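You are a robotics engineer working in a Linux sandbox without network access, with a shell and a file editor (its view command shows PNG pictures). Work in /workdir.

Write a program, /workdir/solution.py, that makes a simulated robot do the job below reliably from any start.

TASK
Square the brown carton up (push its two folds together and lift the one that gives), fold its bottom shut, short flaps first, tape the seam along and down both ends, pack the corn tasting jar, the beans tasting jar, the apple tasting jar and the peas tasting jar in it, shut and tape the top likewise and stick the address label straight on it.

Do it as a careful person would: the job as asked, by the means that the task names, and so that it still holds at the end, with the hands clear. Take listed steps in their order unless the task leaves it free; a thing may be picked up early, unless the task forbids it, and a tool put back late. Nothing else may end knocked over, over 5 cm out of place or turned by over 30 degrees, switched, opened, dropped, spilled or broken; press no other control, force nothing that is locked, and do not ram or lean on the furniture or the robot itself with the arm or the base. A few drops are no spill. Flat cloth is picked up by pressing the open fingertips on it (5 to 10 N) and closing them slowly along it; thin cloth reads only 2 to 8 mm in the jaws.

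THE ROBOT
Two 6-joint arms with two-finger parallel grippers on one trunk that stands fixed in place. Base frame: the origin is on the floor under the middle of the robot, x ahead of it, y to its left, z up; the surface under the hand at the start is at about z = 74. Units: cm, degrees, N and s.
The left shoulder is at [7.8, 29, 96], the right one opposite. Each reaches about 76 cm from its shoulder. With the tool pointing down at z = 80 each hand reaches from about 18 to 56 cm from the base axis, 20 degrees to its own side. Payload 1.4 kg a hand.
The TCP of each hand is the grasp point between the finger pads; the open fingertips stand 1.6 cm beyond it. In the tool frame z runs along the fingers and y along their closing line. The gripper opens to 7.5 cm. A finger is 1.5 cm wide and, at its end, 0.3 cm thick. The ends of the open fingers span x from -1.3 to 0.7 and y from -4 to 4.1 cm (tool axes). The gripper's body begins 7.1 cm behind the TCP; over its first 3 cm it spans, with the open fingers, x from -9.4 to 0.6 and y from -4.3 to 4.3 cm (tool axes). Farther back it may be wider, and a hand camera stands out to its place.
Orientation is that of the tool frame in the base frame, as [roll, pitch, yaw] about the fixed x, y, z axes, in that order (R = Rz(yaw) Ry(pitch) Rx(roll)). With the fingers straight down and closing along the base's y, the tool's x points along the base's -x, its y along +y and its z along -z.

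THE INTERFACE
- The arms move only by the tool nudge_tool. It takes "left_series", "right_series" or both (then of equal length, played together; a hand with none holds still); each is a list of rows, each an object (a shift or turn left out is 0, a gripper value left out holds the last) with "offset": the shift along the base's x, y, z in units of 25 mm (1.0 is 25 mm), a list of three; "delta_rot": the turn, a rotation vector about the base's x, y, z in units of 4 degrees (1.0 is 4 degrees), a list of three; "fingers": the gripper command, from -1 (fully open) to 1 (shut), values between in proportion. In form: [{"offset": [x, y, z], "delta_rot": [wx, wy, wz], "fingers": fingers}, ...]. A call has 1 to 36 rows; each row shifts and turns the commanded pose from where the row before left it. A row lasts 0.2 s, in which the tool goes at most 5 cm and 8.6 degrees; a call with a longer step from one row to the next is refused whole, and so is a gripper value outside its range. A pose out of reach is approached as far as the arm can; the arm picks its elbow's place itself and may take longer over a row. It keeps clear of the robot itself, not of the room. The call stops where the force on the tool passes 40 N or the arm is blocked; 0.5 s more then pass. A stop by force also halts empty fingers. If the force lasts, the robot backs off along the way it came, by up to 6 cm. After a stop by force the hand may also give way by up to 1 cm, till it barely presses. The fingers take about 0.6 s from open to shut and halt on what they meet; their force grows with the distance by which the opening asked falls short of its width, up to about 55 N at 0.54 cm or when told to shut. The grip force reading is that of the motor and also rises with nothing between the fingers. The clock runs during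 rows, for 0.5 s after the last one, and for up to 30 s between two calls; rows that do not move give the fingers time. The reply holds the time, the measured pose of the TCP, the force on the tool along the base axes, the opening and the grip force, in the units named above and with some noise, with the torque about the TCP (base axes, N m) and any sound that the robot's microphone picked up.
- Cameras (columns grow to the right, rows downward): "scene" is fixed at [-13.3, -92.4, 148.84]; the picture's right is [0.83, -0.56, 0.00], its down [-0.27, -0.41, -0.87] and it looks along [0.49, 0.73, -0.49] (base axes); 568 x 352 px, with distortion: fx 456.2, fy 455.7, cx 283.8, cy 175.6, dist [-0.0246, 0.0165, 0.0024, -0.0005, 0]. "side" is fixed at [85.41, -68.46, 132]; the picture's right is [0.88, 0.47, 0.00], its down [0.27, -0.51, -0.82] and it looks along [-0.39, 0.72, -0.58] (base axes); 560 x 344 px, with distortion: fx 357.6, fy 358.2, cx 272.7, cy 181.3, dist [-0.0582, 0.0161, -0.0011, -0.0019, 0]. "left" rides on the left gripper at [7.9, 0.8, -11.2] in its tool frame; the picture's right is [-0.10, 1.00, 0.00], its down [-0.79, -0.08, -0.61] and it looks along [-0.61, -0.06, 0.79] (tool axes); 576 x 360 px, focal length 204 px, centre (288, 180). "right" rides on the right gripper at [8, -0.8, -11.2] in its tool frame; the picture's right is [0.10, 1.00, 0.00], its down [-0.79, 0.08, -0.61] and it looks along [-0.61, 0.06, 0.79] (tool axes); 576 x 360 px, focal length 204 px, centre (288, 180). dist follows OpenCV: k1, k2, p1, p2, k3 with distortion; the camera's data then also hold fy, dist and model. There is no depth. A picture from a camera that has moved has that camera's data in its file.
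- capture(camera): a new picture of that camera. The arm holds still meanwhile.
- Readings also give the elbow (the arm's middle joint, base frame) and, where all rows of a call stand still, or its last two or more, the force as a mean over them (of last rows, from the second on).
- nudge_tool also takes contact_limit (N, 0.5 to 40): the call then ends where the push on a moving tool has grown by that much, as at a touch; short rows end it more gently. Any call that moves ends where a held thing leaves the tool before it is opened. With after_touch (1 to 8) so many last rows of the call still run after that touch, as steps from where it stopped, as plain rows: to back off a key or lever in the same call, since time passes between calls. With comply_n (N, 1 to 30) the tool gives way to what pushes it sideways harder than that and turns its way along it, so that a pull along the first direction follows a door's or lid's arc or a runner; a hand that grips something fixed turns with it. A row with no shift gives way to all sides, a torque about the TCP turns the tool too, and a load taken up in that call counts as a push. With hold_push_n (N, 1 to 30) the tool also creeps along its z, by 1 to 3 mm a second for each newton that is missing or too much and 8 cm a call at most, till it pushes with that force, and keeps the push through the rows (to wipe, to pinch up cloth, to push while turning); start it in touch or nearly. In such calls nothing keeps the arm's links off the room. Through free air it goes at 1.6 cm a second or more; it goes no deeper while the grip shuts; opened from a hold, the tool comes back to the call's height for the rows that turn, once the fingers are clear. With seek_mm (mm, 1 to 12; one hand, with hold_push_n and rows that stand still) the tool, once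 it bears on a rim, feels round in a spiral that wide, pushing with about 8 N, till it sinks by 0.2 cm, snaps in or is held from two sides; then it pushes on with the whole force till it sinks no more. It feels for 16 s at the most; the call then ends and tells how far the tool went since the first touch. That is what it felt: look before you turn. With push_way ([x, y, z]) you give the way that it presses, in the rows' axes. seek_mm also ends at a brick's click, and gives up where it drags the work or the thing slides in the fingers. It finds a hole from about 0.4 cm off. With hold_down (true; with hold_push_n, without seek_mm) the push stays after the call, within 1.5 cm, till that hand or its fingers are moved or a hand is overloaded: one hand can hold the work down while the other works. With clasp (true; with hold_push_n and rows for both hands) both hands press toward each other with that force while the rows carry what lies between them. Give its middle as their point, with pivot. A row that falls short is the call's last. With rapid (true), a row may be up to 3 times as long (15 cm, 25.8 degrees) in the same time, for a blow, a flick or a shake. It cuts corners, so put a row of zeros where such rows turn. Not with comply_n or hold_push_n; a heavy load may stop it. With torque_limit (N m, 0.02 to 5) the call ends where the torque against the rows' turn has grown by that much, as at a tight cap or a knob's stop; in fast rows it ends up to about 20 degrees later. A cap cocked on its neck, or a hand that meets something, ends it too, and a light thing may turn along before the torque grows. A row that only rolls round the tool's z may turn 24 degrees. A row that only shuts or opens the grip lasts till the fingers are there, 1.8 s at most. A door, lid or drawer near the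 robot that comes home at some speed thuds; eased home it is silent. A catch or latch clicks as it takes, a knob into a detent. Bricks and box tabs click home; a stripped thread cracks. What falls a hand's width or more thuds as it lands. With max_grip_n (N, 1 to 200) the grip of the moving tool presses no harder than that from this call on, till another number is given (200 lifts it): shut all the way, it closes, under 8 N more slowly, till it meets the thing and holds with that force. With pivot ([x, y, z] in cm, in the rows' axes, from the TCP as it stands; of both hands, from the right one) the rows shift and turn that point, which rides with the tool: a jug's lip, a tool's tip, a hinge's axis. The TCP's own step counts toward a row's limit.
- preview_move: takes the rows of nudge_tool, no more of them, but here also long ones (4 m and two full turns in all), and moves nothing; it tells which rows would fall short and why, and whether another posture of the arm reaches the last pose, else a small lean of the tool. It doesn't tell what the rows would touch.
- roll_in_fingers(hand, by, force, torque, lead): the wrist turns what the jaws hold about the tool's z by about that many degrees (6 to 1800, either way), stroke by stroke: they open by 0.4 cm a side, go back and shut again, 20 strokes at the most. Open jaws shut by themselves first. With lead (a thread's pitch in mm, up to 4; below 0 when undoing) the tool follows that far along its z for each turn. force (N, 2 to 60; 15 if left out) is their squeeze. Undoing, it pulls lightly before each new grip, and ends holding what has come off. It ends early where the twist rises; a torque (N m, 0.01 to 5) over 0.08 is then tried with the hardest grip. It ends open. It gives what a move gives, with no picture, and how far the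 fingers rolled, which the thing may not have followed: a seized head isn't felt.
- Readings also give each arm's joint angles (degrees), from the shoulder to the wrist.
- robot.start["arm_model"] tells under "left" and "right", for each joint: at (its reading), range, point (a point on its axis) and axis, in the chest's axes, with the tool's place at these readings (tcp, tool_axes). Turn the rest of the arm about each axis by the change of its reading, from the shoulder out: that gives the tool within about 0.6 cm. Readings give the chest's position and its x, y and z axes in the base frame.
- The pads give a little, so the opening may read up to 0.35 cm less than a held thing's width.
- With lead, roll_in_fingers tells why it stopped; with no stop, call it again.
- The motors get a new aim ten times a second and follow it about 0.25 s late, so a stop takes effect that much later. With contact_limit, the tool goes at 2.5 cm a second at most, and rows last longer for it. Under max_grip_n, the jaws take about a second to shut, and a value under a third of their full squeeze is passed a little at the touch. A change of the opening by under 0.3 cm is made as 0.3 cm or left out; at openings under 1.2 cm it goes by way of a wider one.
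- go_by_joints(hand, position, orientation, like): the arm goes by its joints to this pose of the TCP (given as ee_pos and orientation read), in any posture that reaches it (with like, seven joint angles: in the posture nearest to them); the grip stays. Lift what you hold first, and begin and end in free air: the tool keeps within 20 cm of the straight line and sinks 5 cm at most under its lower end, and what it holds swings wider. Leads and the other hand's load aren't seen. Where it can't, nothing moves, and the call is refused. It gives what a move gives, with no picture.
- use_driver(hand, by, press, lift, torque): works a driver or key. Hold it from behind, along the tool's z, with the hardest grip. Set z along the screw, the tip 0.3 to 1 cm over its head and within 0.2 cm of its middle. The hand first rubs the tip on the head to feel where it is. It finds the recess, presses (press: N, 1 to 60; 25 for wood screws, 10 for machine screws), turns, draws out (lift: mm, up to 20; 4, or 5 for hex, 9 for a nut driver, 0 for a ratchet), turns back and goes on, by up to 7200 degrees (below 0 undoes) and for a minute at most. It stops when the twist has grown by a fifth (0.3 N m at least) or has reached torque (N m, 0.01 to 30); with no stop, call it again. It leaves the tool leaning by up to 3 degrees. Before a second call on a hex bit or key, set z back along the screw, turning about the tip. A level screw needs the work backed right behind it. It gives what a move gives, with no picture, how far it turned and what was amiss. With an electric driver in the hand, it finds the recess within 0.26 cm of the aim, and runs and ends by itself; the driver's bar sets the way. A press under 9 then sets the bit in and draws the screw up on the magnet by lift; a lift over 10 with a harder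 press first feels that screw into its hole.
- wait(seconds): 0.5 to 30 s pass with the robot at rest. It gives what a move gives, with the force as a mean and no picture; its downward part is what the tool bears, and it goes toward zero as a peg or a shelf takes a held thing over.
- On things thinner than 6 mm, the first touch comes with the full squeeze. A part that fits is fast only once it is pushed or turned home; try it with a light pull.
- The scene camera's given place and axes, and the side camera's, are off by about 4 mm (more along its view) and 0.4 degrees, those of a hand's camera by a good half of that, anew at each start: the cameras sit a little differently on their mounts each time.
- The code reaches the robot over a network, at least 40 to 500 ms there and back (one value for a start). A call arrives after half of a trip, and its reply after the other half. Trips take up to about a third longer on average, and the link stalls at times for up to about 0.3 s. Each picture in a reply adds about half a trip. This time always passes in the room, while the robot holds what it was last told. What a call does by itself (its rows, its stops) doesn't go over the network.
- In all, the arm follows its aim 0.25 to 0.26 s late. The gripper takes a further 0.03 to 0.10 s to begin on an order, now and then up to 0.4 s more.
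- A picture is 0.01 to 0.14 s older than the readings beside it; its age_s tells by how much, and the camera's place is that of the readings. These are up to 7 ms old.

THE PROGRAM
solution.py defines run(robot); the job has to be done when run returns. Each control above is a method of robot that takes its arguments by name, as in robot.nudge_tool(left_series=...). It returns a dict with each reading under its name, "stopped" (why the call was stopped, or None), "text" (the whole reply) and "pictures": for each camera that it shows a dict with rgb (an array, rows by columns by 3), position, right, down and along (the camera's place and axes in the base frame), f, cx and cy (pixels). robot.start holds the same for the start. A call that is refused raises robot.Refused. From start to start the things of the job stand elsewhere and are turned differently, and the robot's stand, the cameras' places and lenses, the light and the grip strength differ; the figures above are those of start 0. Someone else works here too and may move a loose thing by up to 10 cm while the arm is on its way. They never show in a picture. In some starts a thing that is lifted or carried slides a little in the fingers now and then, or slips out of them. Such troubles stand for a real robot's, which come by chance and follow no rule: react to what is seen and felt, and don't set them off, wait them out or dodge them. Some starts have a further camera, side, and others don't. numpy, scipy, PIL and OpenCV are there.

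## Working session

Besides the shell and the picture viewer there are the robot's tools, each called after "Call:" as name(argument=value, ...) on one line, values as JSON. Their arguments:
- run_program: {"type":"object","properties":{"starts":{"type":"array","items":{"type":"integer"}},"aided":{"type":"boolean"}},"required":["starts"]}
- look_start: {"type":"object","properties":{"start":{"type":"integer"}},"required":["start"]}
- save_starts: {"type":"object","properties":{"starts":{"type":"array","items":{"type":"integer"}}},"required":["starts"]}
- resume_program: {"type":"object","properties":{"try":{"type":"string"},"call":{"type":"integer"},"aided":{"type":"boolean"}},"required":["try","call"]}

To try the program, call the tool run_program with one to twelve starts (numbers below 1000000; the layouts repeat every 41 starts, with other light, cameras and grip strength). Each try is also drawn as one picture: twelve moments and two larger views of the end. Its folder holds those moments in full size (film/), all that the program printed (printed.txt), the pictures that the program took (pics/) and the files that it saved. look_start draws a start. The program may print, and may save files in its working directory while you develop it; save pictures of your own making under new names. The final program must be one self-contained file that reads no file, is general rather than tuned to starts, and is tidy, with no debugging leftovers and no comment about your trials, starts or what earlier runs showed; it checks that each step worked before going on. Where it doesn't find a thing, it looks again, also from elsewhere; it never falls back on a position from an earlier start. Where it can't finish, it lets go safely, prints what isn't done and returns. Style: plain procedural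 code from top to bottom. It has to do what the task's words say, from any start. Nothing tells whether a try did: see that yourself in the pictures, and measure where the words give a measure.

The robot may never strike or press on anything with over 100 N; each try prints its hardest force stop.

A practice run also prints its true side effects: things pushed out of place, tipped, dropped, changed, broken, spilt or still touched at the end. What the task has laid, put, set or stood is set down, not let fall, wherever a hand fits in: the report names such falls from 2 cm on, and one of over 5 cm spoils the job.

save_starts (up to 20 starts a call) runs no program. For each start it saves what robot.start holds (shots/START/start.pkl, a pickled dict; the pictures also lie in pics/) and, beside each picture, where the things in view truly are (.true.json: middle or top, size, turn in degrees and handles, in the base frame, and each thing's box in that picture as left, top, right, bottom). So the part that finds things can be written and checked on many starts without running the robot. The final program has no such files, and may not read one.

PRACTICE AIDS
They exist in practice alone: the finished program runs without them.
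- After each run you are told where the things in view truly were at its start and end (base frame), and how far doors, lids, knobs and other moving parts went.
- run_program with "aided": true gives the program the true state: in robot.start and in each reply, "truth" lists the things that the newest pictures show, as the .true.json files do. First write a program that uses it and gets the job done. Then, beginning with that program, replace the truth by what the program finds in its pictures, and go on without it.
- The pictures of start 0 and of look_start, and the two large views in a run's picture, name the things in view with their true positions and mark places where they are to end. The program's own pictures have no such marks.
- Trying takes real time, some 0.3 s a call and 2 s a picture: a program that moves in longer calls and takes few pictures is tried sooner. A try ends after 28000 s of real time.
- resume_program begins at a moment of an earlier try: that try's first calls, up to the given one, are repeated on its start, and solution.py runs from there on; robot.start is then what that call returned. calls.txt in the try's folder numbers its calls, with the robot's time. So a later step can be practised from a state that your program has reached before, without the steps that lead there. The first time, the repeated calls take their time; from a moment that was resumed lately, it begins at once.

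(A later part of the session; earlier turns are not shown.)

Call:
run_program(starts=[255,256,257,258,259,260,261,262,263,264])

```text
start 255: the program ran to its end; ended at 1110 s after 695 calls; force stops 0; side effects: none; picture: runs/167_start255/film.png
truly, at the start (base frame, cm): brown carton middle [39.4, -9.1, 74.2], turned -117.0 degrees; corn tasting jar middle [33.4, 30.4, 77.9], turned -100.0 degrees; brown carton inside top [35.9, -7.3, 81.1], turned -117.0 degrees; beans tasting jar middle [31.9, 21.5, 77.9], turned -100.0 degrees; apple tasting jar middle [41.9, 28.9, 77.9], turned -100.0 degrees; peas tasting jar middle [40.4, 20.1, 77.9], turned -100.0 degrees; address label middle [51.4, 14.8, 81.5], turned -93.0 degrees; brown carton left bottom flap middle [33.9, -3.1, 74.8], turned to 0.0 degrees (shut 90.0, open 0.0); brown carton front bottom flap middle [32.3, -5.4, 74.2], turned to 0.0 degrees (shut 90.0, open 0.0); brown carton back bottom flap middle [26.1, -17.4, 75.0], turned to 0.0 degrees (shut 90.0, open 0.0); brown carton left wall middle [40.7, -6.6, 74.8], turned to 2.0 degrees (shut 90.0, open 0.0); tasting jar board middle [36.9, 25.2, 74.4], turned -100.0 degrees; brown carton right bottom flap middle [25.2, -20.1, 74.4], turned to -0.0 degrees (shut 90.0, open 0.0); brown carton back wall middle [33.3, -21.1, 75.0], turned to 178.0 degrees (shut 90.0, open 0.0); brown carton right wall middle [32.0, -23.6, 74.4], turned to 2.0 degrees (shut 90.0, open 0.0); brown carton left top flap middle [47.4, -10.1, 74.8], turned to 0.0 degrees (shut 90.0, open 0.0)
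truly, at the end (base frame, cm): brown carton middle [46.5, -14.5, 78.7], turned -165.0 degrees; address label middle [43.7, -4.4, 83.5], turned -78.0 degrees; red tape gun middle [37.4, -44.6, 76.9], turned -4.0 degrees; tasting jar board middle [36.9, 25.2, 74.4], turned -100.0 degrees; label feeder middle [54.7, 14.6, 77.7], turned -93.0 degrees; brown carton right top flap middle [38.7, -9.4, 82.9], turned to 89.9 degrees (shut 90.0, open 0.0); black hose plug middle [57.1, 29.0, 75.6], turned -42.0 degrees; brown carton front top flap middle [45.7, -11.2, 83.3], turned to 90.3 degrees (shut 90.0, open 0.0); brown carton right wall middle [35.4, -10.3, 78.7], turned to 89.9 degrees (shut 90.0, open 0.0); black hose plug middle [57.4, 32.8, 75.6], turned 30.0 degrees; yellow hose plug middle [57.8, 36.5, 75.6], turned -19.0 degrees; brown carton back wall middle [43.0, -1.1, 78.7], turned to 90.1 degrees (shut 90.0, open 0.0); yellow hose plug middle [58.2, 40.3, 75.6], turned 7.0 degrees; brown carton back top flap middle [43.9, -4.5, 83.3], turned to 90.3 degrees (shut 90.0, open 0.0); green hose plug middle [47.5, -65.1, 75.6], turned 8.0 degrees; green hose plug middle [47.1, -68.9, 75.6], turned -16.0 degrees
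truly, parts that move: brown carton left bottom flap turns from 90 (shut) to 0 (open) degrees: 0 at the start, 0 to 107 on the way, 89.7 at the end; brown carton front bottom flap turns from 90 (shut) to 0 (open) degrees: 0 at the start, 0 to 90.4 on the way, 90 at the end; brown carton back bottom flap turns from 90 (shut) to 0 (open) degrees: 0 at the start, -20.5 to 90.4 on the way, 90 at the end; brown carton left wall turns from 90 (shut) to 0 (open) degrees: 2 at the start, 2 to 135 on the way, 89.9 at the end; brown carton right bottom flap turns from 90 (shut) to 0 (open) degrees: -0 at the start, -0 to 97.7 on the way, 89.7 at the end; brown carton back wall turns from 90 (shut) to 0 (open) degrees: 178 at the start, 45 to 178 on the way, 90.1 at the end; brown carton right wall turns from 90 (shut) to 0 (open) degrees: 2 at the start, 2 to 135 on the way, 89.9 at the end; brown carton left top flap turns from 90 (shut) to 0 (open) degrees: 0 at the start, 0 to 103.2 on the way, 89.9 at the end

start 256: the program ran to its end; ended at 1246 s after 708 calls; force stops 0; side effects: none; picture: runs/167_start256/film.png
truly, at the start (base frame, cm): corn tasting jar middle [47.4, 24.9, 77.9], turned 179.0 degrees; brown carton inside top [47.1, -10.5, 81.1], turned -142.0 degrees; beans tasting jar middle [38.4, 25.1, 77.9], turned 179.0 degrees; apple tasting jar middle [47.2, 16.3, 77.9], turned 179.0 degrees; peas tasting jar middle [38.2, 16.5, 77.9], turned 179.0 degrees; address label middle [56.2, 12.1, 81.5], turned -97.0 degrees; brown carton back bottom flap middle [34.0, -15.6, 75.0], turned to 0.0 degrees (shut 90.0, open 0.0); brown carton right bottom flap middle [32.1, -17.6, 74.4], turned to -0.0 degrees (shut 90.0, open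 0.0); tasting jar board middle [42.8, 20.7, 74.4], turned 179.0 degrees; brown carton front bottom flap middle [44.6, -7.3, 74.2], turned to 0.0 degrees (shut 90.0, open 0.0); brown carton back wall middle [38.9, -21.9, 75.0], turned to 178.0 degrees (shut 90.0, open 0.0); brown carton left bottom flap middle [47.0, -5.9, 74.8], turned to 0.0 degrees (shut 90.0, open 0.0); brown carton left wall middle [51.7, -11.9, 74.8], turned to 2.0 degrees (shut 90.0, open 0.0); brown carton back top flap middle [43.9, -28.2, 75.0], turned to 0.0 degrees (shut 90.0, open 0.0); label feeder middle [59.5, 11.7, 77.7], turned -97.0 degrees; brown carton front top flap middle [54.5, -19.9, 74.2], turned to 0.0 degrees (shut 90.0, open 0.0)
truly, at the end (base frame, cm): brown carton middle [47.3, -14.7, 78.7], turned -163.0 degrees; address label middle [44.5, -5.3, 83.5], turned -68.0 degrees; tasting jar board middle [42.8, 20.7, 74.4], turned 179.0 degrees; red tape gun middle [42.7, -53.5, 76.9], turned 3.0 degrees; brown carton right top flap middle [39.3, -10.0, 82.9], turned to 89.9 degrees (shut 90.0, open 0.0); brown carton right wall middle [36.0, -11.0, 78.7], turned to 89.8 degrees (shut 90.0, open 0.0); brown carton front top flap middle [46.3, -11.4, 83.3], turned to 90.3 degrees (shut 90.0, open 0.0); brown carton back wall middle [43.2, -1.5, 78.7], turned to 90.2 degrees (shut 90.0, open 0.0); brown carton back top flap middle [44.2, -4.8, 83.3], turned to 90.3 degrees (shut 90.0, open 0.0); label feeder middle [59.5, 11.7, 77.7], turned -97.0 degrees; black hose plug middle [62.2, 26.5, 75.6], turned -42.0 degrees; black hose plug middle [62.6, 30.3, 75.6], turned 31.0 degrees; yellow hose plug middle [62.9, 34.0, 75.6], turned -18.0 degrees; yellow hose plug middle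 [63.3, 37.8, 75.6], turned 8.0 degrees; brown carton left top flap middle [51.2, -6.2, 82.9], turned to 89.9 degrees (shut 90.0, open 0.0); green hose plug middle [53.9, -67.8, 75.6], turned 9.0 degrees
truly, parts that move: brown carton back bottom flap turns from 90 (shut) to 0 (open) degrees: 0 at the start, -9 to 90.4 on the way, 90 at the end; brown carton right bottom flap turns from 90 (shut) to 0 (open) degrees: -0 at the start, -0 to 99.1 on the way, 89.7 at the end; brown carton front bottom flap turns from 90 (shut) to 0 (open) degrees: 0 at the start, 0 to 90.4 on the way, 90 at the end; brown carton back wall turns from 90 (shut) to 0 (open) degrees: 178 at the start, 45 to 178 on the way, 90.2 at the end; brown carton left bottom flap turns from 90 (shut) to 0 (open) degrees: 0 at the start, 0 to 108.9 on the way, 89.7 at the end; brown carton left wall turns from 90 (shut) to 0 (open) degrees: 2 at the start, 2 to 135 on the way, 89.8 at the end; brown carton back top flap turns from 90 (shut) to 0 (open) degrees: 0 at the start, -1.3 to 90.4 on the way, 90.3 at the end; brown carton front top flap turns from 90 (shut) to 0 (open) degrees: 0 at the start, -12.5 to 90.4 on the way, 90.3 at the end

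start 257: the program ran to its end; ended at 1141 s after 686 calls; force stops 0; side effects: none; picture: runs/167_start257/film.png
truly, at the start (base frame, cm): brown carton middle [34.2, -13.0, 74.2], turned -53.0 degrees; corn tasting jar middle [28.2, 25.5, 77.9], turned -95.0 degrees; brown carton inside top [31.0, -15.4, 81.1], turned -53.0 degrees; beans tasting jar middle [27.4, 16.5, 77.9], turned -95.0 degrees; apple tasting jar middle [36.7, 24.8, 77.9], turned -95.0 degrees; peas tasting jar middle [36.0, 15.8, 77.9], turned -95.0 degrees; address label middle [51.1, 8.4, 81.5], turned -113.0 degrees; brown carton left bottom flap middle [26.4, -15.4, 74.8], turned to 0.0 degrees (shut 90.0, open 0.0); brown carton left wall middle [32.5, -10.8, 74.8], turned to 2.0 degrees (shut 90.0, open 0.0); tasting jar board middle [32.1, 20.7, 74.4], turned -95.0 degrees; brown carton front bottom flap middle [27.8, -17.8, 74.2], turned to 0.0 degrees (shut 90.0, open 0.0); brown carton left top flap middle [38.6, -6.2, 74.8], turned to 0.0 degrees (shut 90.0, open 0.0); brown carton front top flap middle [40.6, -8.2, 74.2], turned to 0.0 degrees (shut 90.0, open 0.0); brown carton back bottom flap middle [35.9, -28.6, 75.0], turned to 0.0 degrees (shut 90.0, open 0.0); brown carton back wall middle [42.3, -23.8, 75.0], turned to 178.0 degrees (shut 90.0, open 0.0); brown carton back top flap middle [48.7, -19.0, 75.0], turned to 0.0 degrees (shut 90.0, open 0.0)
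truly, at the end (base frame, cm): brown carton middle [48.1, -18.4, 78.7], turned -171.0 degrees; address label middle [46.3, -8.2, 83.5], turned -82.0 degrees; tasting jar board middle [32.1, 20.7, 74.4], turned -95.0 degrees; red tape gun middle [38.1, -51.2, 76.9], turned -18.0 degrees; black hose plug middle [52.8, 28.4, 75.6], turned 35.0 degrees; black hose plug middle [52.7, 24.6, 75.6], turned -38.0 degrees; yellow hose plug middle [52.9, 32.2, 75.6], turned -14.0 degrees; yellow hose plug middle [52.9, 36.0, 75.6], turned 12.0 degrees; brown carton right top flap middle [40.8, -12.5, 82.9], turned to 90.0 degrees (shut 90.0, open 0.0); brown carton front top flap middle [47.5, -15.0, 83.3], turned to 90.3 degrees (shut 90.0, open 0.0); brown carton right wall middle [37.4, -13.1, 78.7], turned to 89.9 degrees (shut 90.0, open 0.0); label feeder middle [54.1, 7.1, 77.7], turned -113.0 degrees; black hose middle [63.2, 26.4, 75.3]; brown carton back top flap middle [46.4, -8.1, 83.3], turned to 90.3 degrees (shut 90.0, open 0.0); short hose board middle [64.2, 30.1, 74.4], turned -91.0 degrees; brown carton left top flap middle [53.1, -10.5, 82.9], turned to 90.0 degrees (shut 90.0, open 0.0)
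truly, parts that move: brown carton left bottom flap turns from 90 (shut) to 0 (open) degrees: 0 at the start, 0 to 105.6 on the way, 89.7 at the end; brown carton left wall turns from 90 (shut) to 0 (open) degrees: 2 at the start, 2 to 135 on the way, 89.9 at the end; brown carton front bottom flap turns from 90 (shut) to 0 (open) degrees: 0 at the start, -0.2 to 90.4 on the way, 90 at the end; brown carton left top flap turns from 90 (shut) to 0 (open) degrees: 0 at the start, -0.5 to 105.7 on the way, 90 at the end; brown carton front top flap turns from 90 (shut) to 0 (open) degrees: 0 at the start, -4.7 to 90.4 on the way, 90.3 at the end; brown carton back bottom flap turns from 90 (shut) to 0 (open) degrees: 0 at the start, -19.8 to 90.4 on the way, 90 at the end; brown carton back wall turns from 90 (shut) to 0 (open) degrees: 178 at the start, 45 to 178 on the way, 90.1 at the end; brown carton back top flap turns from 90 (shut) to 0 (open) degrees: 0 at the start, 0 to 90.4 on the way, 90.3 at the end

start 258: the program ran to its end; ended at 1343 s after 723 calls; force stops 0; side effects: none; picture: runs/167_start258/film.png
truly, at the start (base frame, cm): corn tasting jar middle [39.9, 14.1, 77.9], turned 90.0 degrees; brown carton inside top [43.7, -13.0, 81.1], turned -100.0 degrees; beans tasting jar middle [39.8, 23.1, 77.9], turned 90.0 degrees; apple tasting jar middle [31.3, 14.0, 77.9], turned 90.0 degrees; peas tasting jar middle [31.2, 23.0, 77.9], turned 90.0 degrees; address label middle [49.9, 17.0, 81.5], turned -91.0 degrees; tasting jar board middle [35.6, 18.5, 74.4], turned 90.0 degrees; brown carton left bottom flap middle [40.6, -9.7, 74.8], turned to 0.0 degrees (shut 90.0, open 0.0); brown carton front bottom flap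 middle [39.8, -12.3, 74.2], turned to 0.0 degrees (shut 90.0, open 0.0); brown carton left wall middle [48.1, -10.9, 74.8], turned to 2.0 degrees (shut 90.0, open 0.0); brown carton back bottom flap middle [37.5, -25.6, 75.0], turned to 0.0 degrees (shut 90.0, open 0.0); label feeder middle [53.2, 17.0, 77.7], turned -91.0 degrees; brown carton right bottom flap middle [37.4, -28.4, 74.4], turned to -0.0 degrees (shut 90.0, open 0.0); brown carton back wall middle [45.4, -27.0, 75.0], turned to 178.0 degrees (shut 90.0, open 0.0); brown carton left top flap middle [55.6, -12.2, 74.8], turned to 0.0 degrees (shut 90.0, open 0.0); brown carton right wall middle [45.0, -29.7, 74.4], turned to 2.0 degrees (shut 90.0, open 0.0)
truly, at the end (base frame, cm): brown carton middle [47.2, -14.3, 78.7], turned -163.0 degrees; address label middle [44.3, -4.2, 83.5], turned -74.0 degrees; tasting jar board middle [35.6, 18.5, 74.4], turned 90.0 degrees; label feeder middle [53.2, 17.0, 77.7], turned -91.0 degrees; red tape gun middle [48.2, -51.1, 76.9], turned 12.0 degrees; black hose plug middle [56.9, 34.5, 75.6], turned 38.0 degrees; yellow hose plug middle [56.8, 38.3, 75.6], turned -11.0 degrees; brown carton right top flap middle [39.2, -9.5, 82.9], turned to 90.0 degrees (shut 90.0, open 0.0); brown carton right wall middle [35.9, -10.6, 78.7], turned to 89.8 degrees (shut 90.0, open 0.0); brown carton back wall middle [43.1, -1.1, 78.7], turned to 90.2 degrees (shut 90.0, open 0.0); yellow hose plug middle [56.6, 42.1, 75.6], turned 15.0 degrees; brown carton front top flap middle [46.2, -11.0, 83.3], turned to 90.2 degrees (shut 90.0, open 0.0); brown carton back top flap middle [44.1, -4.3, 83.3], turned to 90.3 degrees (shut 90.0, open 0.0); brown carton left top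 flap middle [51.1, -5.8, 82.9], turned to 90.0 degrees (shut 90.0, open 0.0); black hose middle [67.4, 33.0, 75.3]; brown carton left wall middle [54.4, -4.8, 78.7], turned to 89.8 degrees (shut 90.0, open 0.0)
truly, parts that move: brown carton left bottom flap turns from 90 (shut) to 0 (open) degrees: 0 at the start, 0 to 106.5 on the way, 89.7 at the end; brown carton front bottom flap turns from 90 (shut) to 0 (open) degrees: 0 at the start, -0.2 to 90.4 on the way, 90 at the end; brown carton left wall turns from 90 (shut) to 0 (open) degrees: 2 at the start, 2 to 135 on the way, 89.8 at the end; brown carton back bottom flap turns from 90 (shut) to 0 (open) degrees: 0 at the start, -8.4 to 90.4 on the way, 90 at the end; brown carton right bottom flap turns from 90 (shut) to 0 (open) degrees: -0 at the start, -0 to 98.5 on the way, 89.6 at the end; brown carton back wall turns from 90 (shut) to 0 (open) degrees: 178 at the start, 45 to 178 on the way, 90.2 at the end; brown carton left top flap turns from 90 (shut) to 0 (open) degrees: 0 at the start, 0 to 105.7 on the way, 90 at the end; brown carton right wall turns from 90 (shut) to 0 (open) degrees: 2 at the start, 2 to 135 on the way, 89.8 at the end

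start 259: the program ran to its end; ended at 897 s after 551 calls; force stops 0; side effects: none; picture: runs/167_start259/film.png
truly, at the start (base frame, cm): brown carton middle [32.4, 1.0, 74.2], turned -92.0 degrees; corn tasting jar middle [22.3, 36.4, 77.9], turned -96.0 degrees; brown carton inside top [28.4, 1.1, 81.1], turned -92.0 degrees; beans tasting jar middle [21.3, 27.4, 77.9], turned -96.0 degrees; apple tasting jar middle [30.9, 35.4, 77.9], turned -96.0 degrees; peas tasting jar middle [29.9, 26.5, 77.9], turned -96.0 degrees; address label middle [45.7, 21.6, 81.5], turned -101.0 degrees; brown carton left bottom flap middle [24.9, 4.0, 74.8], turned to 0.0 degrees (shut 90.0, open 0.0); brown carton front bottom flap middle [24.4, 1.3, 74.2], turned to 0.0 degrees (shut 90.0, open 0.0); brown carton left wall middle [32.5, 3.7, 74.8], turned to 2.0 degrees (shut 90.0, open 0.0); tasting jar board middle [26.1, 31.4, 74.4], turned -96.0 degrees; brown carton back bottom flap middle [23.9, -12.2, 75.0], turned to 0.0 degrees (shut 90.0, open 0.0); brown carton back wall middle [31.9, -12.5, 75.0], turned to 178.0 degrees (shut 90.0, open 0.0); brown carton left top flap middle [40.1, 3.4, 74.8], turned to 0.0 degrees (shut 90.0, open 0.0); brown carton front top flap middle [40.4, 0.7, 74.2], turned to 0.0 degrees (shut 90.0, open 0.0); black hose plug middle [46.6, 38.8, 75.6], turned -31.0 degrees
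truly, at the end (base frame, cm): brown carton middle [46.2, -25.7, 78.7], turned -179.0 degrees; corn tasting jar middle [49.2, -16.2, 77.8], turned 72.0 degrees; beans tasting jar middle [41.8, -16.8, 77.8], turned 105.0 degrees; apple tasting jar middle [49.7, -21.8, 77.8], turned -160.0 degrees; peas tasting jar middle [30.8, 0.9, 76.6], turned -61.0 degrees; address label middle [45.7, 21.6, 81.5], turned -101.0 degrees; brown carton front top flap middle [46.2, -25.8, 86.7], turned to -0.7 degrees (shut 90.0, open 0.0); brown carton right top flap middle [36.2, -19.0, 86.4], turned to -3.1 degrees (shut 90.0, open 0.0); tasting jar board middle [26.1, 31.4, 74.4], turned -96.0 degrees; red tape gun middle [40.7, -45.0, 76.9], turned -5.0 degrees; label feeder middle [49.0, 21.0, 77.7], turned -101.0 degrees; brown carton right wall middle [36.3, -19.0, 78.7], turned to 89.8 degrees (shut 90.0, open 0.0); black hose plug middle [46.6, 38.8, 75.6], turned -31.0 degrees; black hose plug middle [46.2, 42.5, 75.6], turned 42.0 degrees; brown carton right bottom flap middle [39.8, -18.9, 74.6], turned to 89.9 degrees (shut 90.0, open 0.0); yellow hose plug middle [45.9, 46.3, 75.6], turned -8.0 degrees
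truly, parts that move: brown carton left bottom flap turns from 90 (shut) to 0 (open) degrees: 0 at the start, 0 to 102.8 on the way, 89.9 at the end; brown carton front bottom flap turns from 90 (shut) to 0 (open) degrees: 0 at the start, 0 to 90.4 on the way, 90.2 at the end; brown carton left wall turns from 90 (shut) to 0 (open) degrees: 2 at the start, 2 to 135 on the way, 89.8 at the end; brown carton back bottom flap turns from 90 (shut) to 0 (open) degrees: 0 at the start, -22.9 to 90.4 on the way, 90.2 at the end; brown carton back wall turns from 90 (shut) to 0 (open) degrees: 178 at the start, 45 to 178 on the way, 90.2 at the end; brown carton left top flap turns from 90 (shut) to 0 (open) degrees: 0 at the start, 0 to 0.1 on the way, 0.1 at the end; brown carton front top flap turns from 90 (shut) to 0 (open) degrees: 0 at the start, -1.5 to 2.4 on the way, -0.7 at the end; brown carton back top flap turns from 90 (shut) to 0 (open) degrees: 0 at the start, -1.8 to 2 on the way, 0.5 at the end
Stopped: the jar is lost from sight. Not done: packing jar 4, folding the top, taping the top, sticking the label on.

start 260: the program ran to its end; ended at 1407 s after 701 calls; force stops 0; side effects: none; picture: runs/167_start260/film.png
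truly, at the start (base frame, cm): brown carton middle [41.7, -15.4, 74.2], turned -87.0 degrees; corn tasting jar middle [29.2, 25.0, 77.9], turned -88.0 degrees; brown carton inside top [37.7, -15.6, 81.1], turned -87.0 degrees; beans tasting jar middle [29.5, 16.0, 77.9], turned -88.0 degrees; apple tasting jar middle [37.8, 25.4, 77.9], turned -88.0 degrees; peas tasting jar middle [38.1, 16.4, 77.9], turned -88.0 degrees; address label middle [48.8, 13.6, 81.5], turned -113.0 degrees; brown carton left bottom flap middle [33.9, -13.0, 74.8], turned to 0.0 degrees (shut 90.0, open 0.0); brown carton front bottom flap middle [33.7, -15.8, 74.2], turned to 0.0 degrees (shut 90.0, open 0.0); brown carton left wall middle [41.5, -12.6, 74.8], turned to 2.0 degrees (shut 90.0, open 0.0); tasting jar board middle [33.7, 20.7, 74.4], turned -88.0 degrees; brown carton left top flap middle [49.1, -12.2, 74.8], turned to 0.0 degrees (shut 90.0, open 0.0); brown carton back bottom flap middle [34.4, -29.3, 75.0], turned to 0.0 degrees (shut 90.0, open 0.0); brown carton front top flap middle [49.7, -14.9, 74.2], turned to 0.0 degrees (shut 90.0, open 0.0); label feeder middle [51.9, 12.4, 77.7], turned -113.0 degrees; brown carton back wall middle [42.4, -28.8, 75.0], turned to 178.0 degrees (shut 90.0, open 0.0)
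truly, at the end (base frame, cm): brown carton middle [46.9, -14.7, 78.7], turned -165.0 degrees; address label middle [44.4, -4.6, 83.5], turned -76.0 degrees; tasting jar board middle [33.7, 20.7, 74.4], turned -88.0 degrees; red tape gun middle [45.8, -47.1, 76.9], turned 20.0 degrees; black hose plug middle [53.9, 28.1, 75.6], turned -35.0 degrees; black hose plug middle [53.8, 31.9, 75.6], turned 37.0 degrees; label feeder middle [51.9, 12.4, 77.7], turned -113.0 degrees; yellow hose plug middle [53.7, 35.7, 75.6], turned -12.0 degrees; yellow hose plug middle [53.6, 39.5, 75.6], turned 14.0 degrees; brown carton right top flap middle [39.1, -9.6, 82.9], turned to 89.9 degrees (shut 90.0, open 0.0); brown carton front top flap middle [46.0, -11.4, 83.3], turned to 90.2 degrees (shut 90.0, open 0.0); brown carton right wall middle [35.7, -10.5, 78.7], turned to 89.8 degrees (shut 90.0, open 0.0); brown carton back wall middle [43.3, -1.3, 78.7], turned to 90.2 degrees (shut 90.0, open 0.0); brown carton back top flap middle [44.2, -4.6, 83.3], turned to 90.3 degrees (shut 90.0, open 0.0); black hose middle [64.2, 30.2, 75.3]; brown carton left top flap middle [51.1, -6.4, 82.9], turned to 89.9 degrees (shut 90.0, open 0.0)
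truly, parts that move: brown carton left bottom flap turns from 90 (shut) to 0 (open) degrees: 0 at the start, 0 to 105.8 on the way, 89.7 at the end; brown carton front bottom flap turns from 90 (shut) to 0 (open) degrees: 0 at the start, -0.2 to 90.4 on the way, 90 at the end; brown carton left wall turns from 90 (shut) to 0 (open) degrees: 2 at the start, 2 to 135 on the way, 89.8 at the end; brown carton left top flap turns from 90 (shut) to 0 (open) degrees: 0 at the start, 0 to 105.7 on the way, 89.9 at the end; brown carton back bottom flap turns from 90 (shut) to 0 (open) degrees: 0 at the start, -23.6 to 90.4 on the way, 90 at the end; brown carton front top flap turns from 90 (shut) to 0 (open) degrees: 0 at the start, -1.8 to 90.4 on the way, 90.2 at the end; brown carton back wall turns from 90 (shut) to 0 (open) degrees: 178 at the start, 45 to 178 on the way, 90.2 at the end; brown carton right bottom flap turns from 90 (shut) to 0 (open) degrees: -0 at the start, -0 to 96.7 on the way, 89.6 at the end

start 261: the program ran to its end; ended at 1226 s after 696 calls; force stops 0; side effects: none; picture: runs/167_start261/film.png
truly, at the start (base frame, cm): brown carton middle [39.9, -13.2, 74.2], turned -58.0 degrees; corn tasting jar middle [35.3, 14.4, 77.9], turned 82.0 degrees; brown carton inside top [36.5, -15.4, 81.1], turned -58.0 degrees; beans tasting jar middle [36.6, 23.3, 77.9], turned 82.0 degrees; apple tasting jar middle [26.8, 15.5, 77.9], turned 82.0 degrees; peas tasting jar middle [28.1, 24.5, 77.9], turned 82.0 degrees; address label middle [47.0, 18.4, 81.5], turned -91.0 degrees; tasting jar board middle [31.7, 19.4, 74.4], turned 82.0 degrees; brown carton left bottom flap middle [32.0, -15.0, 74.8], turned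 to 0.0 degrees (shut 90.0, open 0.0); brown carton left wall middle [38.4, -10.9, 74.8], turned to 2.0 degrees (shut 90.0, open 0.0); label feeder middle [50.3, 18.3, 77.7], turned -91.0 degrees; brown carton front bottom flap middle [33.1, -17.5, 74.2], turned to 0.0 degrees (shut 90.0, open 0.0); brown carton left top flap middle [44.8, -6.8, 74.8], turned to 0.0 degrees (shut 90.0, open 0.0); brown carton front top flap middle [46.6, -8.9, 74.2], turned to 0.0 degrees (shut 90.0, open 0.0); black hose plug middle [48.9, 35.1, 75.6], turned -31.0 degrees; black hose plug middle [48.6, 38.9, 75.6], turned 42.0 degrees
truly, at the end (base frame, cm): brown carton middle [45.7, -14.2, 78.7], turned -166.0 degrees; address label middle [42.7, -4.3, 83.5], turned -76.0 degrees; tasting jar board middle [31.7, 19.4, 74.4], turned 82.0 degrees; red tape gun middle [43.9, -44.1, 76.9], turned 6.0 degrees; black hose plug middle [48.9, 35.1, 75.6], turned -31.0 degrees; label feeder middle [50.3, 18.3, 77.7], turned -91.0 degrees; black hose plug middle [48.6, 38.9, 75.6], turned 42.0 degrees; yellow hose plug middle [48.2, 42.7, 75.6], turned -8.0 degrees; brown carton right top flap middle [37.9, -9.1, 82.9], turned to 89.9 degrees (shut 90.0, open 0.0); yellow hose plug middle [47.8, 46.5, 75.6], turned 19.0 degrees; brown carton front top flap middle [44.8, -10.9, 83.3], turned to 90.3 degrees (shut 90.0, open 0.0); brown carton right wall middle [34.5, -9.9, 78.7], turned to 89.9 degrees (shut 90.0, open 0.0); brown carton back wall middle [42.2, -0.8, 78.7], turned to 90.1 degrees (shut 90.0, open 0.0); brown carton back top flap middle [43.0, -4.1, 83.3], turned to 90.3 degrees (shut 90.0, open 0.0); black hose middle [59.1, 38.0, 75.3]; short hose board middle [59.7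, 41.9, 74.4], turned -84.0 degrees
truly, parts that move: brown carton left bottom flap turns from 90 (shut) to 0 (open) degrees: 0 at the start, 0 to 103.9 on the way, 89.7 at the end; brown carton left wall turns from 90 (shut) to 0 (open) degrees: 2 at the start, 2 to 135 on the way, 89.9 at the end; brown carton front bottom flap turns from 90 (shut) to 0 (open) degrees: 0 at the start, -1.1 to 90.4 on the way, 90 at the end; brown carton left top flap turns from 90 (shut) to 0 (open) degrees: 0 at the start, 0 to 105.6 on the way, 89.9 at the end; brown carton front top flap turns from 90 (shut) to 0 (open) degrees: 0 at the start, -13.6 to 90.4 on the way, 90.3 at the end; brown carton back bottom flap turns from 90 (shut) to 0 (open) degrees: 0 at the start, -21.2 to 90.4 on the way, 90 at the end; brown carton back wall turns from 90 (shut) to 0 (open) degrees: 178 at the start, 45 to 178 on the way, 90.1 at the end; brown carton right wall turns from 90 (shut) to 0 (open) degrees: 2 at the start, 2 to 135 on the way, 89.9 at the end

start 262: the program ran to its end; ended at 1537 s after 737 calls; force stops 0; side effects: none; picture: runs/167_start262/film.png
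truly, at the start (base frame, cm): brown carton middle [40.3, -11.9, 74.2], turned -132.0 degrees; corn tasting jar middle [39.2, 13.9, 77.9], turned 63.0 degrees; brown carton inside top [37.4, -9.2, 81.1], turned -132.0 degrees; beans tasting jar middle [43.2, 22.0, 77.9], turned 63.0 degrees; apple tasting jar middle [31.5, 17.8, 77.9], turned 63.0 degrees; peas tasting jar middle [35.5, 25.8, 77.9], turned 63.0 degrees; address label middle [55.2, 8.6, 81.5], turned -78.0 degrees; tasting jar board middle [37.4, 19.9, 74.4], turned 63.0 degrees; brown carton front bottom flap middle [34.3, -6.6, 74.2], turned to 0.0 degrees (shut 90.0, open 0.0); brown carton left bottom flap middle [36.5, -4.7, 74.8], turned to 0.0 degrees (shut 90.0, open 0.0); brown carton back bottom flap middle [25.4, -16.7, 75.0], turned to 0.0 degrees (shut 90.0, open 0.0); brown carton right bottom flap middle [23.8, -19.0, 74.4], turned to -0.0 degrees (shut 90.0, open 0.0); brown carton left wall middle [42.2, -9.8, 74.8], turned to 2.0 degrees (shut 90.0, open 0.0); brown carton back wall middle [31.4, -22.0, 75.0], turned to 178.0 degrees (shut 90.0, open 0.0); brown carton right wall middle [29.5, -24.1, 74.4], turned to 2.0 degrees (shut 90.0, open 0.0); brown carton left top flap middle [47.9, -14.8, 74.8], turned to 0.0 degrees (shut 90.0, open 0.0)
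truly, at the end (base frame, cm): brown carton middle [46.6, -14.1, 78.7], turned -166.0 degrees; address label middle [43.9, -4.3, 83.5], turned -76.0 degrees; red tape gun middle [39.3, -45.4, 76.9], turned -15.0 degrees; tasting jar board middle [37.4, 19.9, 74.4], turned 63.0 degrees; black hose plug middle [58.5, 28.2, 75.6], turned -42.0 degrees; black hose plug middle [58.8, 32.0, 75.6], turned 31.0 degrees; yellow hose plug middle [59.2, 35.8, 75.6], turned -18.0 degrees; brown carton right top flap middle [38.8, -8.9, 82.9], turned to 89.9 degrees (shut 90.0, open 0.0); brown carton right wall middle [35.5, -9.8, 78.7], turned to 89.9 degrees (shut 90.0, open 0.0); brown carton front top flap middle [45.7, -10.7, 83.3], turned to 90.2 degrees (shut 90.0, open 0.0); yellow hose plug middle [59.5, 39.6, 75.6], turned 8.0 degrees; brown carton back wall middle [43.1, -0.7, 78.7], turned to 90.1 degrees (shut 90.0, open 0.0); brown carton back top flap middle [44.0, -4.0, 83.3], turned to 90.3 degrees (shut 90.0, open 0.0); label feeder middle [58.4, 9.3, 77.7], turned -78.0 degrees; green hose plug middle [50.1, -66.0, 75.6], turned 9.0 degrees; brown carton left top flap middle [50.9, -5.8, 82.9], turned to 89.9 degrees (shut 90.0, open 0.0)
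truly, parts that move: brown carton front bottom flap turns from 90 (shut) to 0 (open) degrees: 0 at the start, 0 to 90.4 on the way, 90 at the end; brown carton left bottom flap turns from 90 (shut) to 0 (open) degrees: 0 at the start, 0 to 107 on the way, 89.7 at the end; brown carton back bottom flap turns from 90 (shut) to 0 (open) degrees: 0 at the start, -21 to 90.4 on the way, 90 at the end; brown carton right bottom flap turns from 90 (shut) to 0 (open) degrees: -0 at the start, -0 to 98.1 on the way, 89.7 at the end; brown carton left wall turns from 90 (shut) to 0 (open) degrees: 2 at the start, 2 to 135 on the way, 89.9 at the end; brown carton back wall turns from 90 (shut) to 0 (open) degrees: 178 at the start, 45 to 178 on the way, 90.1 at the end; brown carton right wall turns from 90 (shut) to 0 (open) degrees: 2 at the start, 2 to 135 on the way, 89.9 at the end; brown carton left top flap turns from 90 (shut) to 0 (open) degrees: 0 at the start, 0 to 104.6 on the way, 89.9 at the end

start 263: the program ran to its end; ended at 1231 s after 773 calls; force stops 0; side effects: none; picture: runs/167_start263/film.png
truly, at the start (base frame, cm): brown carton middle [39.2, -23.5, 74.2], turned -74.0 degrees; corn tasting jar middle [37.9, 12.9, 77.9], turned 86.0 degrees; brown carton inside top [35.4, -24.6, 81.1], turned -74.0 degrees; beans tasting jar middle [38.5, 21.9, 77.9], turned 86.0 degrees; apple tasting jar middle [29.4, 13.5, 77.9], turned 86.0 degrees; peas tasting jar middle [29.9, 22.5, 77.9], turned 86.0 degrees; address label middle [51.6, 8.3, 81.5], turned -75.0 degrees; tasting jar board middle [33.9, 17.7, 74.4], turned 86.0 degrees; brown carton left bottom flap middle [31.1, -22.9, 74.8], turned to 0.0 degrees (shut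 90.0, open 0.0); brown carton left wall middle [38.4, -20.9, 74.8], turned to 2.0 degrees (shut 90.0, open 0.0); black hose plug middle [53.5, 23.2, 75.6], turned -38.0 degrees; brown carton front bottom flap middle [31.5, -25.7, 74.2], turned to 0.0 degrees (shut 90.0, open 0.0); black hose plug middle [53.6, 27.0, 75.6], turned 35.0 degrees; label feeder middle [54.7, 9.2, 77.7], turned -75.0 degrees; brown carton left top flap middle [45.8, -18.8, 74.8], turned to 0.0 degrees (shut 90.0, open 0.0); yellow hose plug middle [53.7, 30.8, 75.6], turned -15.0 degrees
truly, at the end (base frame, cm): brown carton middle [47.1, -16.5, 78.7], turned -168.0 degrees; address label middle [45.0, -6.2, 83.5], turned -78.0 degrees; tasting jar board middle [33.9, 17.7, 74.4], turned 86.0 degrees; red tape gun middle [39.6, -58.8, 76.9], turned -5.0 degrees; black hose plug middle [53.6, 27.0, 75.6], turned 35.0 degrees; black hose plug middle [53.5, 23.2, 75.6], turned -38.0 degrees; yellow hose plug middle [53.7, 30.8, 75.6], turned -15.0 degrees; yellow hose plug middle [53.8, 34.6, 75.6], turned 12.0 degrees; brown carton right top flap middle [39.6, -10.9, 82.9], turned to 90.0 degrees (shut 90.0, open 0.0); brown carton front top flap middle [46.4, -13.1, 83.3], turned to 90.3 degrees (shut 90.0, open 0.0); brown carton right wall middle [36.2, -11.6, 78.7], turned to 89.9 degrees (shut 90.0, open 0.0); label feeder middle [54.7, 9.2, 77.7], turned -75.0 degrees; brown carton back top flap middle [45.0, -6.3, 83.3], turned to 90.3 degrees (shut 90.0, open 0.0); brown carton back wall middle [44.3, -2.9, 78.7], turned to 90.1 degrees (shut 90.0, open 0.0); brown carton left top flap middle [51.8, -8.4, 82.9], turned to 90.0 degrees (shut 90.0, open 0.0); black hose middle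 [63.9, 24.8, 75.3]
truly, parts that move: brown carton left bottom flap turns from 90 (shut) to 0 (open) degrees: 0 at the start, 0 to 108.3 on the way, 89.7 at the end; brown carton left wall turns from 90 (shut) to 0 (open) degrees: 2 at the start, 2 to 135 on the way, 89.9 at the end; brown carton front bottom flap turns from 90 (shut) to 0 (open) degrees: 0 at the start, -7.2 to 90.4 on the way, 90 at the end; brown carton left top flap turns from 90 (shut) to 0 (open) degrees: 0 at the start, 0 to 105.7 on the way, 90 at the end; brown carton back bottom flap turns from 90 (shut) to 0 (open) degrees: 0 at the start, -23.1 to 90.4 on the way, 90 at the end; brown carton right bottom flap turns from 90 (shut) to 0 (open) degrees: -0 at the start, -0 to 98.6 on the way, 89.7 at the end; brown carton back wall turns from 90 (shut) to 0 (open) degrees: 178 at the start, 45 to 178 on the way, 90.1 at the end; brown carton right wall turns from 90 (shut) to 0 (open) degrees: 2 at the start, 2 to 135 on the way, 89.9 at the end

start 264: the program ran to its end; ended at 1330 s after 814 calls; force stops 0; side effects: none; picture: runs/167_start264/film.png
truly, at the start (base frame, cm): brown carton middle [37.6, -17.5, 74.2], turned -101.0 degrees; corn tasting jar middle [42.1, 17.2, 77.9], turned -180.0 degrees; brown carton inside top [33.8, -16.7, 81.1], turned -101.0 degrees; beans tasting jar middle [33.1, 17.1, 77.9], turned -180.0 degrees; apple tasting jar middle [42.1, 8.6, 77.9], turned -180.0 degrees; peas tasting jar middle [33.1, 8.5, 77.9], turned -180.0 degrees; address label middle [53.3, 8.3, 81.5], turned -100.0 degrees; brown carton left bottom flap middle [30.7, -13.3, 74.8], turned to 0.0 degrees (shut 90.0, open 0.0); tasting jar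 board middle [37.6, 12.8, 74.4], turned -180.0 degrees; brown carton front bottom flap middle [29.8, -15.9, 74.2], turned to 0.0 degrees (shut 90.0, open 0.0); brown carton left wall middle [38.2, -14.8, 74.8], turned to 2.0 degrees (shut 90.0, open 0.0); brown carton back bottom flap middle [27.1, -29.2, 75.0], turned to 0.0 degrees (shut 90.0, open 0.0); brown carton left top flap middle [45.7, -16.3, 74.8], turned to 0.0 degrees (shut 90.0, open 0.0); brown carton front top flap middle [45.5, -19.1, 74.2], turned to 0.0 degrees (shut 90.0, open 0.0); brown carton back wall middle [35.0, -30.7, 75.0], turned to 178.0 degrees (shut 90.0, open 0.0); brown carton right bottom flap middle [27.0, -32.0, 74.4], turned to -0.0 degrees (shut 90.0, open 0.0)
truly, at the end (base frame, cm): brown carton middle [48.0, -16.4, 78.7], turned -166.0 degrees; address label middle [45.5, -6.5, 83.5], turned -76.0 degrees; tasting jar board middle [37.6, 12.8, 74.4], turned -180.0 degrees; red tape gun middle [41.7, -59.1, 76.9], turned 4.0 degrees; black hose plug middle [57.0, 26.4, 75.6], turned 35.0 degrees; brown carton right top flap middle [40.2, -11.2, 82.9], turned to 89.9 degrees (shut 90.0, open 0.0); brown carton right wall middle [36.9, -12.1, 78.7], turned to 89.9 degrees (shut 90.0, open 0.0); brown carton front top flap middle [47.2, -13.1, 83.3], turned to 90.3 degrees (shut 90.0, open 0.0); label feeder middle [56.5, 7.8, 77.7], turned -100.0 degrees; brown carton back wall middle [44.6, -3.0, 78.7], turned to 90.1 degrees (shut 90.0, open 0.0); brown carton back top flap middle [45.4, -6.3, 83.3], turned to 90.3 degrees (shut 90.0, open 0.0); black hose middle [67.3, 24.3, 75.3]; short hose board middle [68.4, 28.0, 74.4], turned -92.0 degrees; yellow hose middle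 [70.9, 31.8, 75.2]
truly, parts that move: brown carton left bottom flap turns from 90 (shut) to 0 (open) degrees: 0 at the start, 0 to 103.1 on the way, 89.7 at the end; brown carton front bottom flap turns from 90 (shut) to 0 (open) degrees: 0 at the start, -1.5 to 90.4 on the way, 90 at the end; brown carton left wall turns from 90 (shut) to 0 (open) degrees: 2 at the start, 2 to 135 on the way, 89.9 at the end; brown carton back bottom flap turns from 90 (shut) to 0 (open) degrees: 0 at the start, -21.8 to 90.4 on the way, 90 at the end; brown carton left top flap turns from 90 (shut) to 0 (open) degrees: 0 at the start, 0 to 104.5 on the way, 90 at the end; brown carton front top flap turns from 90 (shut) to 0 (open) degrees: 0 at the start, -2.6 to 90.4 on the way, 90.3 at the end; brown carton back wall turns from 90 (shut) to 0 (open) degrees: 178 at the start, 45 to 178 on the way, 90.1 at the end; brown carton right bottom flap turns from 90 (shut) to 0 (open) degrees: -0 at the start, -0 to 98.1 on the way, 89.7 at the end
```

```bash
cd /workdir; cat > tmp/u7.py <<'F'
import cv2,glob,sys,numpy as np
ims=[]
for d in sorted(glob.glob('runs/%s_start*'%sys.argv[1])):
    P=sorted(glob.glob(d+'/pics/*.png'),key=lambda f:int(f.split('/')[-1].split('_')[0]))
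    h=[p for p in P if 'left' in p or 'right' in p][-1]; s=[p for p in P if 'scene' in p][-1]
    a=cv2.resize(cv2.imread(h),(400,250)); b=cv2.resize(cv2.imread(s)[120:330,170:400],(274,250)); im=np.hstack([a,b]); cv2.putText(im,d[-3:],(4,20),0,.7,(0,255,0),2); ims.append(im)
ims+=[ims[0]*0]*(-len(ims)%3); cv2.imwrite('tmp/a.png',cv2.resize(np.vstack([np.hstack(ims[k:k+3]) for k in range(0,len(ims),3)]),None,fx=.85,fy=.85))
F
./py tmp/u7.py 167; cat runs/167*/printed.txt; cat src/p9*.py
```

```text
Stopped: the jar is lost from sight. Not done: packing jar 4, folding the top, taping the top, sticking the label on.
# ---------------------------------------------------------------- packing

JAR_GRIP = 79.8
JAR_TURNS = np.arange(-90, 91, 15)


def jar_ways(hand, place, turn, lean):
    """The hand above and at a jar that stands at this place."""
    ahead = bearing(place - SHOULDER[hand])
    R = tool(ahead + turn, lean)
    at = way(footing(place) + JAR_GRIP * Z + 0.3 * level(R[:, 0], 0), R, WIDE)
    return [way(at.p + 7.5 * Z, spin(heading(ahead + 90), -7) @ R, WIDE), shifted(at, 2.5 * Z), at]


def jar_rooms(hand, jar, places, lean):
    """For each place and each turn of the hand, the room that it has at the jar."""
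    plans = [jar_ways(hand, place, turn, lean) for place in places for turn in JAR_TURNS]
    rooms = room(hand, plans, solids('table', jar), other=[way_at(OTHER[hand], PARK[OTHER[hand]], WIDE)])
    return np.minimum(rooms, 2).reshape(len(places), -1) - np.abs(JAR_TURNS) / 300 - abs(lean) / 80


def jar_grip(hand, jar, place, lean):
    return jar_ways(hand, place, JAR_TURNS[jar_rooms(hand, jar, [place], lean).argmax()], lean)


def jar_between_fingers(hand, jar):
    place, score = settle([look(hand)], 'jar', PLACE[jar])
    return score > 0.3 and norm(place - PLACE[jar]) < 1.2


def take_jar(hand, jar, lean):
    """Grips the jar and lifts it; False if it has been moved or the grip misses it."""
    park(OTHER[hand])
    travel(hand, jar_grip(hand, jar, PLACE[jar], lean)[0])
    if not stays(lambda: look_again(jar, hand)):
        return False
    *above, at = jar_grip(hand, jar, PLACE[jar], lean)
    travel(hand, above[0])
    around = gets_to(hand, above[1], 1.2) and gets_to(hand, at, 0.5) and jar_between_fingers(hand, jar)
    if around and 4.3 < set_jaws(hand, 0, 5, max_grip_n=200) < 5.7:
        foot = footing(PLACE[jar])
        hold(hand, at, 1.5, foot + 77.9 * Z, [foot + 77.2 * Z], 2.7)
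        del SOLID[jar]
    else:
        set_jaws(hand, WIDE)
    go(hand, *[shifted(w, gap=AIM[hand].gap) for w in above[::-1]], step=1.5)
    return hand in HELD


def over_foot(hand, foot, R):
    """The waypoint, turned so, at which the held jar stands on this footing."""
    return way(foot + 77.9 * Z - R @ HELD[hand]['middle'], R, 0)


def set_jar_down(hand, down, gap):
    go(hand, shifted(down, 1.5 * Z), step=1.2)
    go(hand, down, way(down.p, down.R, 0, -3.5 * Z), step=0.3)
    del HELD[hand]
    AIM[hand] = down
    set_jaws(hand, gap)


def relay_plan(jar):
    """The room that there is, which hand takes the jar, how it leans, and where it sets it (None: in the carton)."""
    plans = [(jar_rooms('right', jar, [PLACE[jar]], 0).max() + 0.1, 'right', 0, None)]
    if plans[0][0] > 0.8:
        return plans[0]
    spots = np.array(list(product(range(21, 48, 2), range(-18, 18, 2), [TABLE + 2])))
    off_board = distance(spots, [box(level(PLACE['board'], TABLE), (9, 8.5, 20), spin(Z, PLACE['board'][2]))])
    spots = spots[(on_table(spots) > 4) & (np.abs(off_board) > 3.2) & (distance(spots, solids('table', 'board', jar)) > 4)]
    spots = spots[(norm(spots - SHOULDER['right']) < 53) & (norm(spots - SHOULDER['left']) < 58)]
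    spots = [PLACE[jar], *spots[::1 + len(spots) // 40]]
    onward = jar_rooms('right', jar, spots, 0).max(1)
    for hand, lean in product(HANDS, (0, 12, -12, 24, -24, 36, -36)):
        if jar_rooms(hand, jar, spots[:1], lean).max() > max(plan[0] for plan in plans):
            rooms = jar_rooms(hand, jar, spots, lean).max(1)
            plans += [(min(rooms[0], rooms[k], onward[k]), hand, lean, spots[k]) for k in range(1, len(spots))]
    return max(plans, key=lambda plan: plan[0])


def relay_jar(hand, jar, spot, lean):
    *above, at = jar_grip(hand, jar, spot, lean)
    travel(hand, shifted(above[0], gap=0), step=3)
    set_jar_down(hand, over_foot(hand, footing(spot), at.R), WIDE)
    note(jar, level(spot, 0))
    go(hand, *above[::-1], step=1.5)


def slot_ways(slot):
    """The right hand's way in over the flaps and down with the jar, its camera over the nearer long flap."""
    def plan(ahead, lean):
        entry = level(origin + ahead * axes[:, 0], 97.3)
        return [way(entry, spin(across, -lean) @ R, 0), way(entry - 6 * Z, spin(across, -lean / 3) @ R, 0),
                shifted(down, 7.3 * Z), down]

    origin, axes = carton_frame()
    R, across = tool(CARTON['state'][2] - 90 * np.sign(slot[1])), heading(bearing(origin - SHOULDER['right']) + 90)
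    down = over_foot('right', level(origin + axes @ level(slot, 0), -0.1), R)
    return plan(*choose('right', plan, product((-3.5, -2), (0, 6, 12, 18)), others(), lambda ahead, lean: lean / 30)[0])


def next_jar():
    """The plan for the next jar, or first for one that stands in its way, and that jar."""
    plans = []
    for jar in JARS:
        if jar in PLACE and not (plans and plans[-1][0] > 0.6):
            plans.append(relay_plan(jar) + (jar,))
    return max(plans, key=lambda plan: plan[0])[1:]


def pack_jar(slot):
    for _ in range(10):
        (hand, lean, spot, jar), above = next_jar(), []
        try:
            if not take_jar(hand, jar, lean):
                continue
            if spot is not None:
                relay_jar(hand, jar, spot, lean)
                continue
            *above, down = approach(hand, lambda: slot_ways(slot), see_from_here)
            go(hand, *above, step=1.2, turn=4)
            set_jar_down(hand, down, 6.1)
            del PLACE[jar]
        except Slip:
            note(jar, dropped())
        way_out = [shifted(w, gap=AIM[hand].gap) for w in above[::-1] if w.p[2] > AIM[hand].p[2]]
        go(hand, AIM[hand], *way_out, step=1.5, turn=4)
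        if jar not in PLACE:
            break
        glance(hand, level(PLACE[jar], TABLE + 4))
        look_again(jar, hand)
    else:
        need(False, 'the %s jar cannot be brought to the carton' % jar)
    views = [look('right')] + fixed_views()
    see_carton('right', 0.7, 6, views)
    origin, axes = carton_frame()
    _, score = fit(views[:1], lambda x: placed(KINDS['jar'].shape, level(origin + axes @ level(x, 0), 0), axes), slot, [0.6, 0.6])
    need(score > 0.2, 'the %s jar is not seen standing in the carton' % jar)
```

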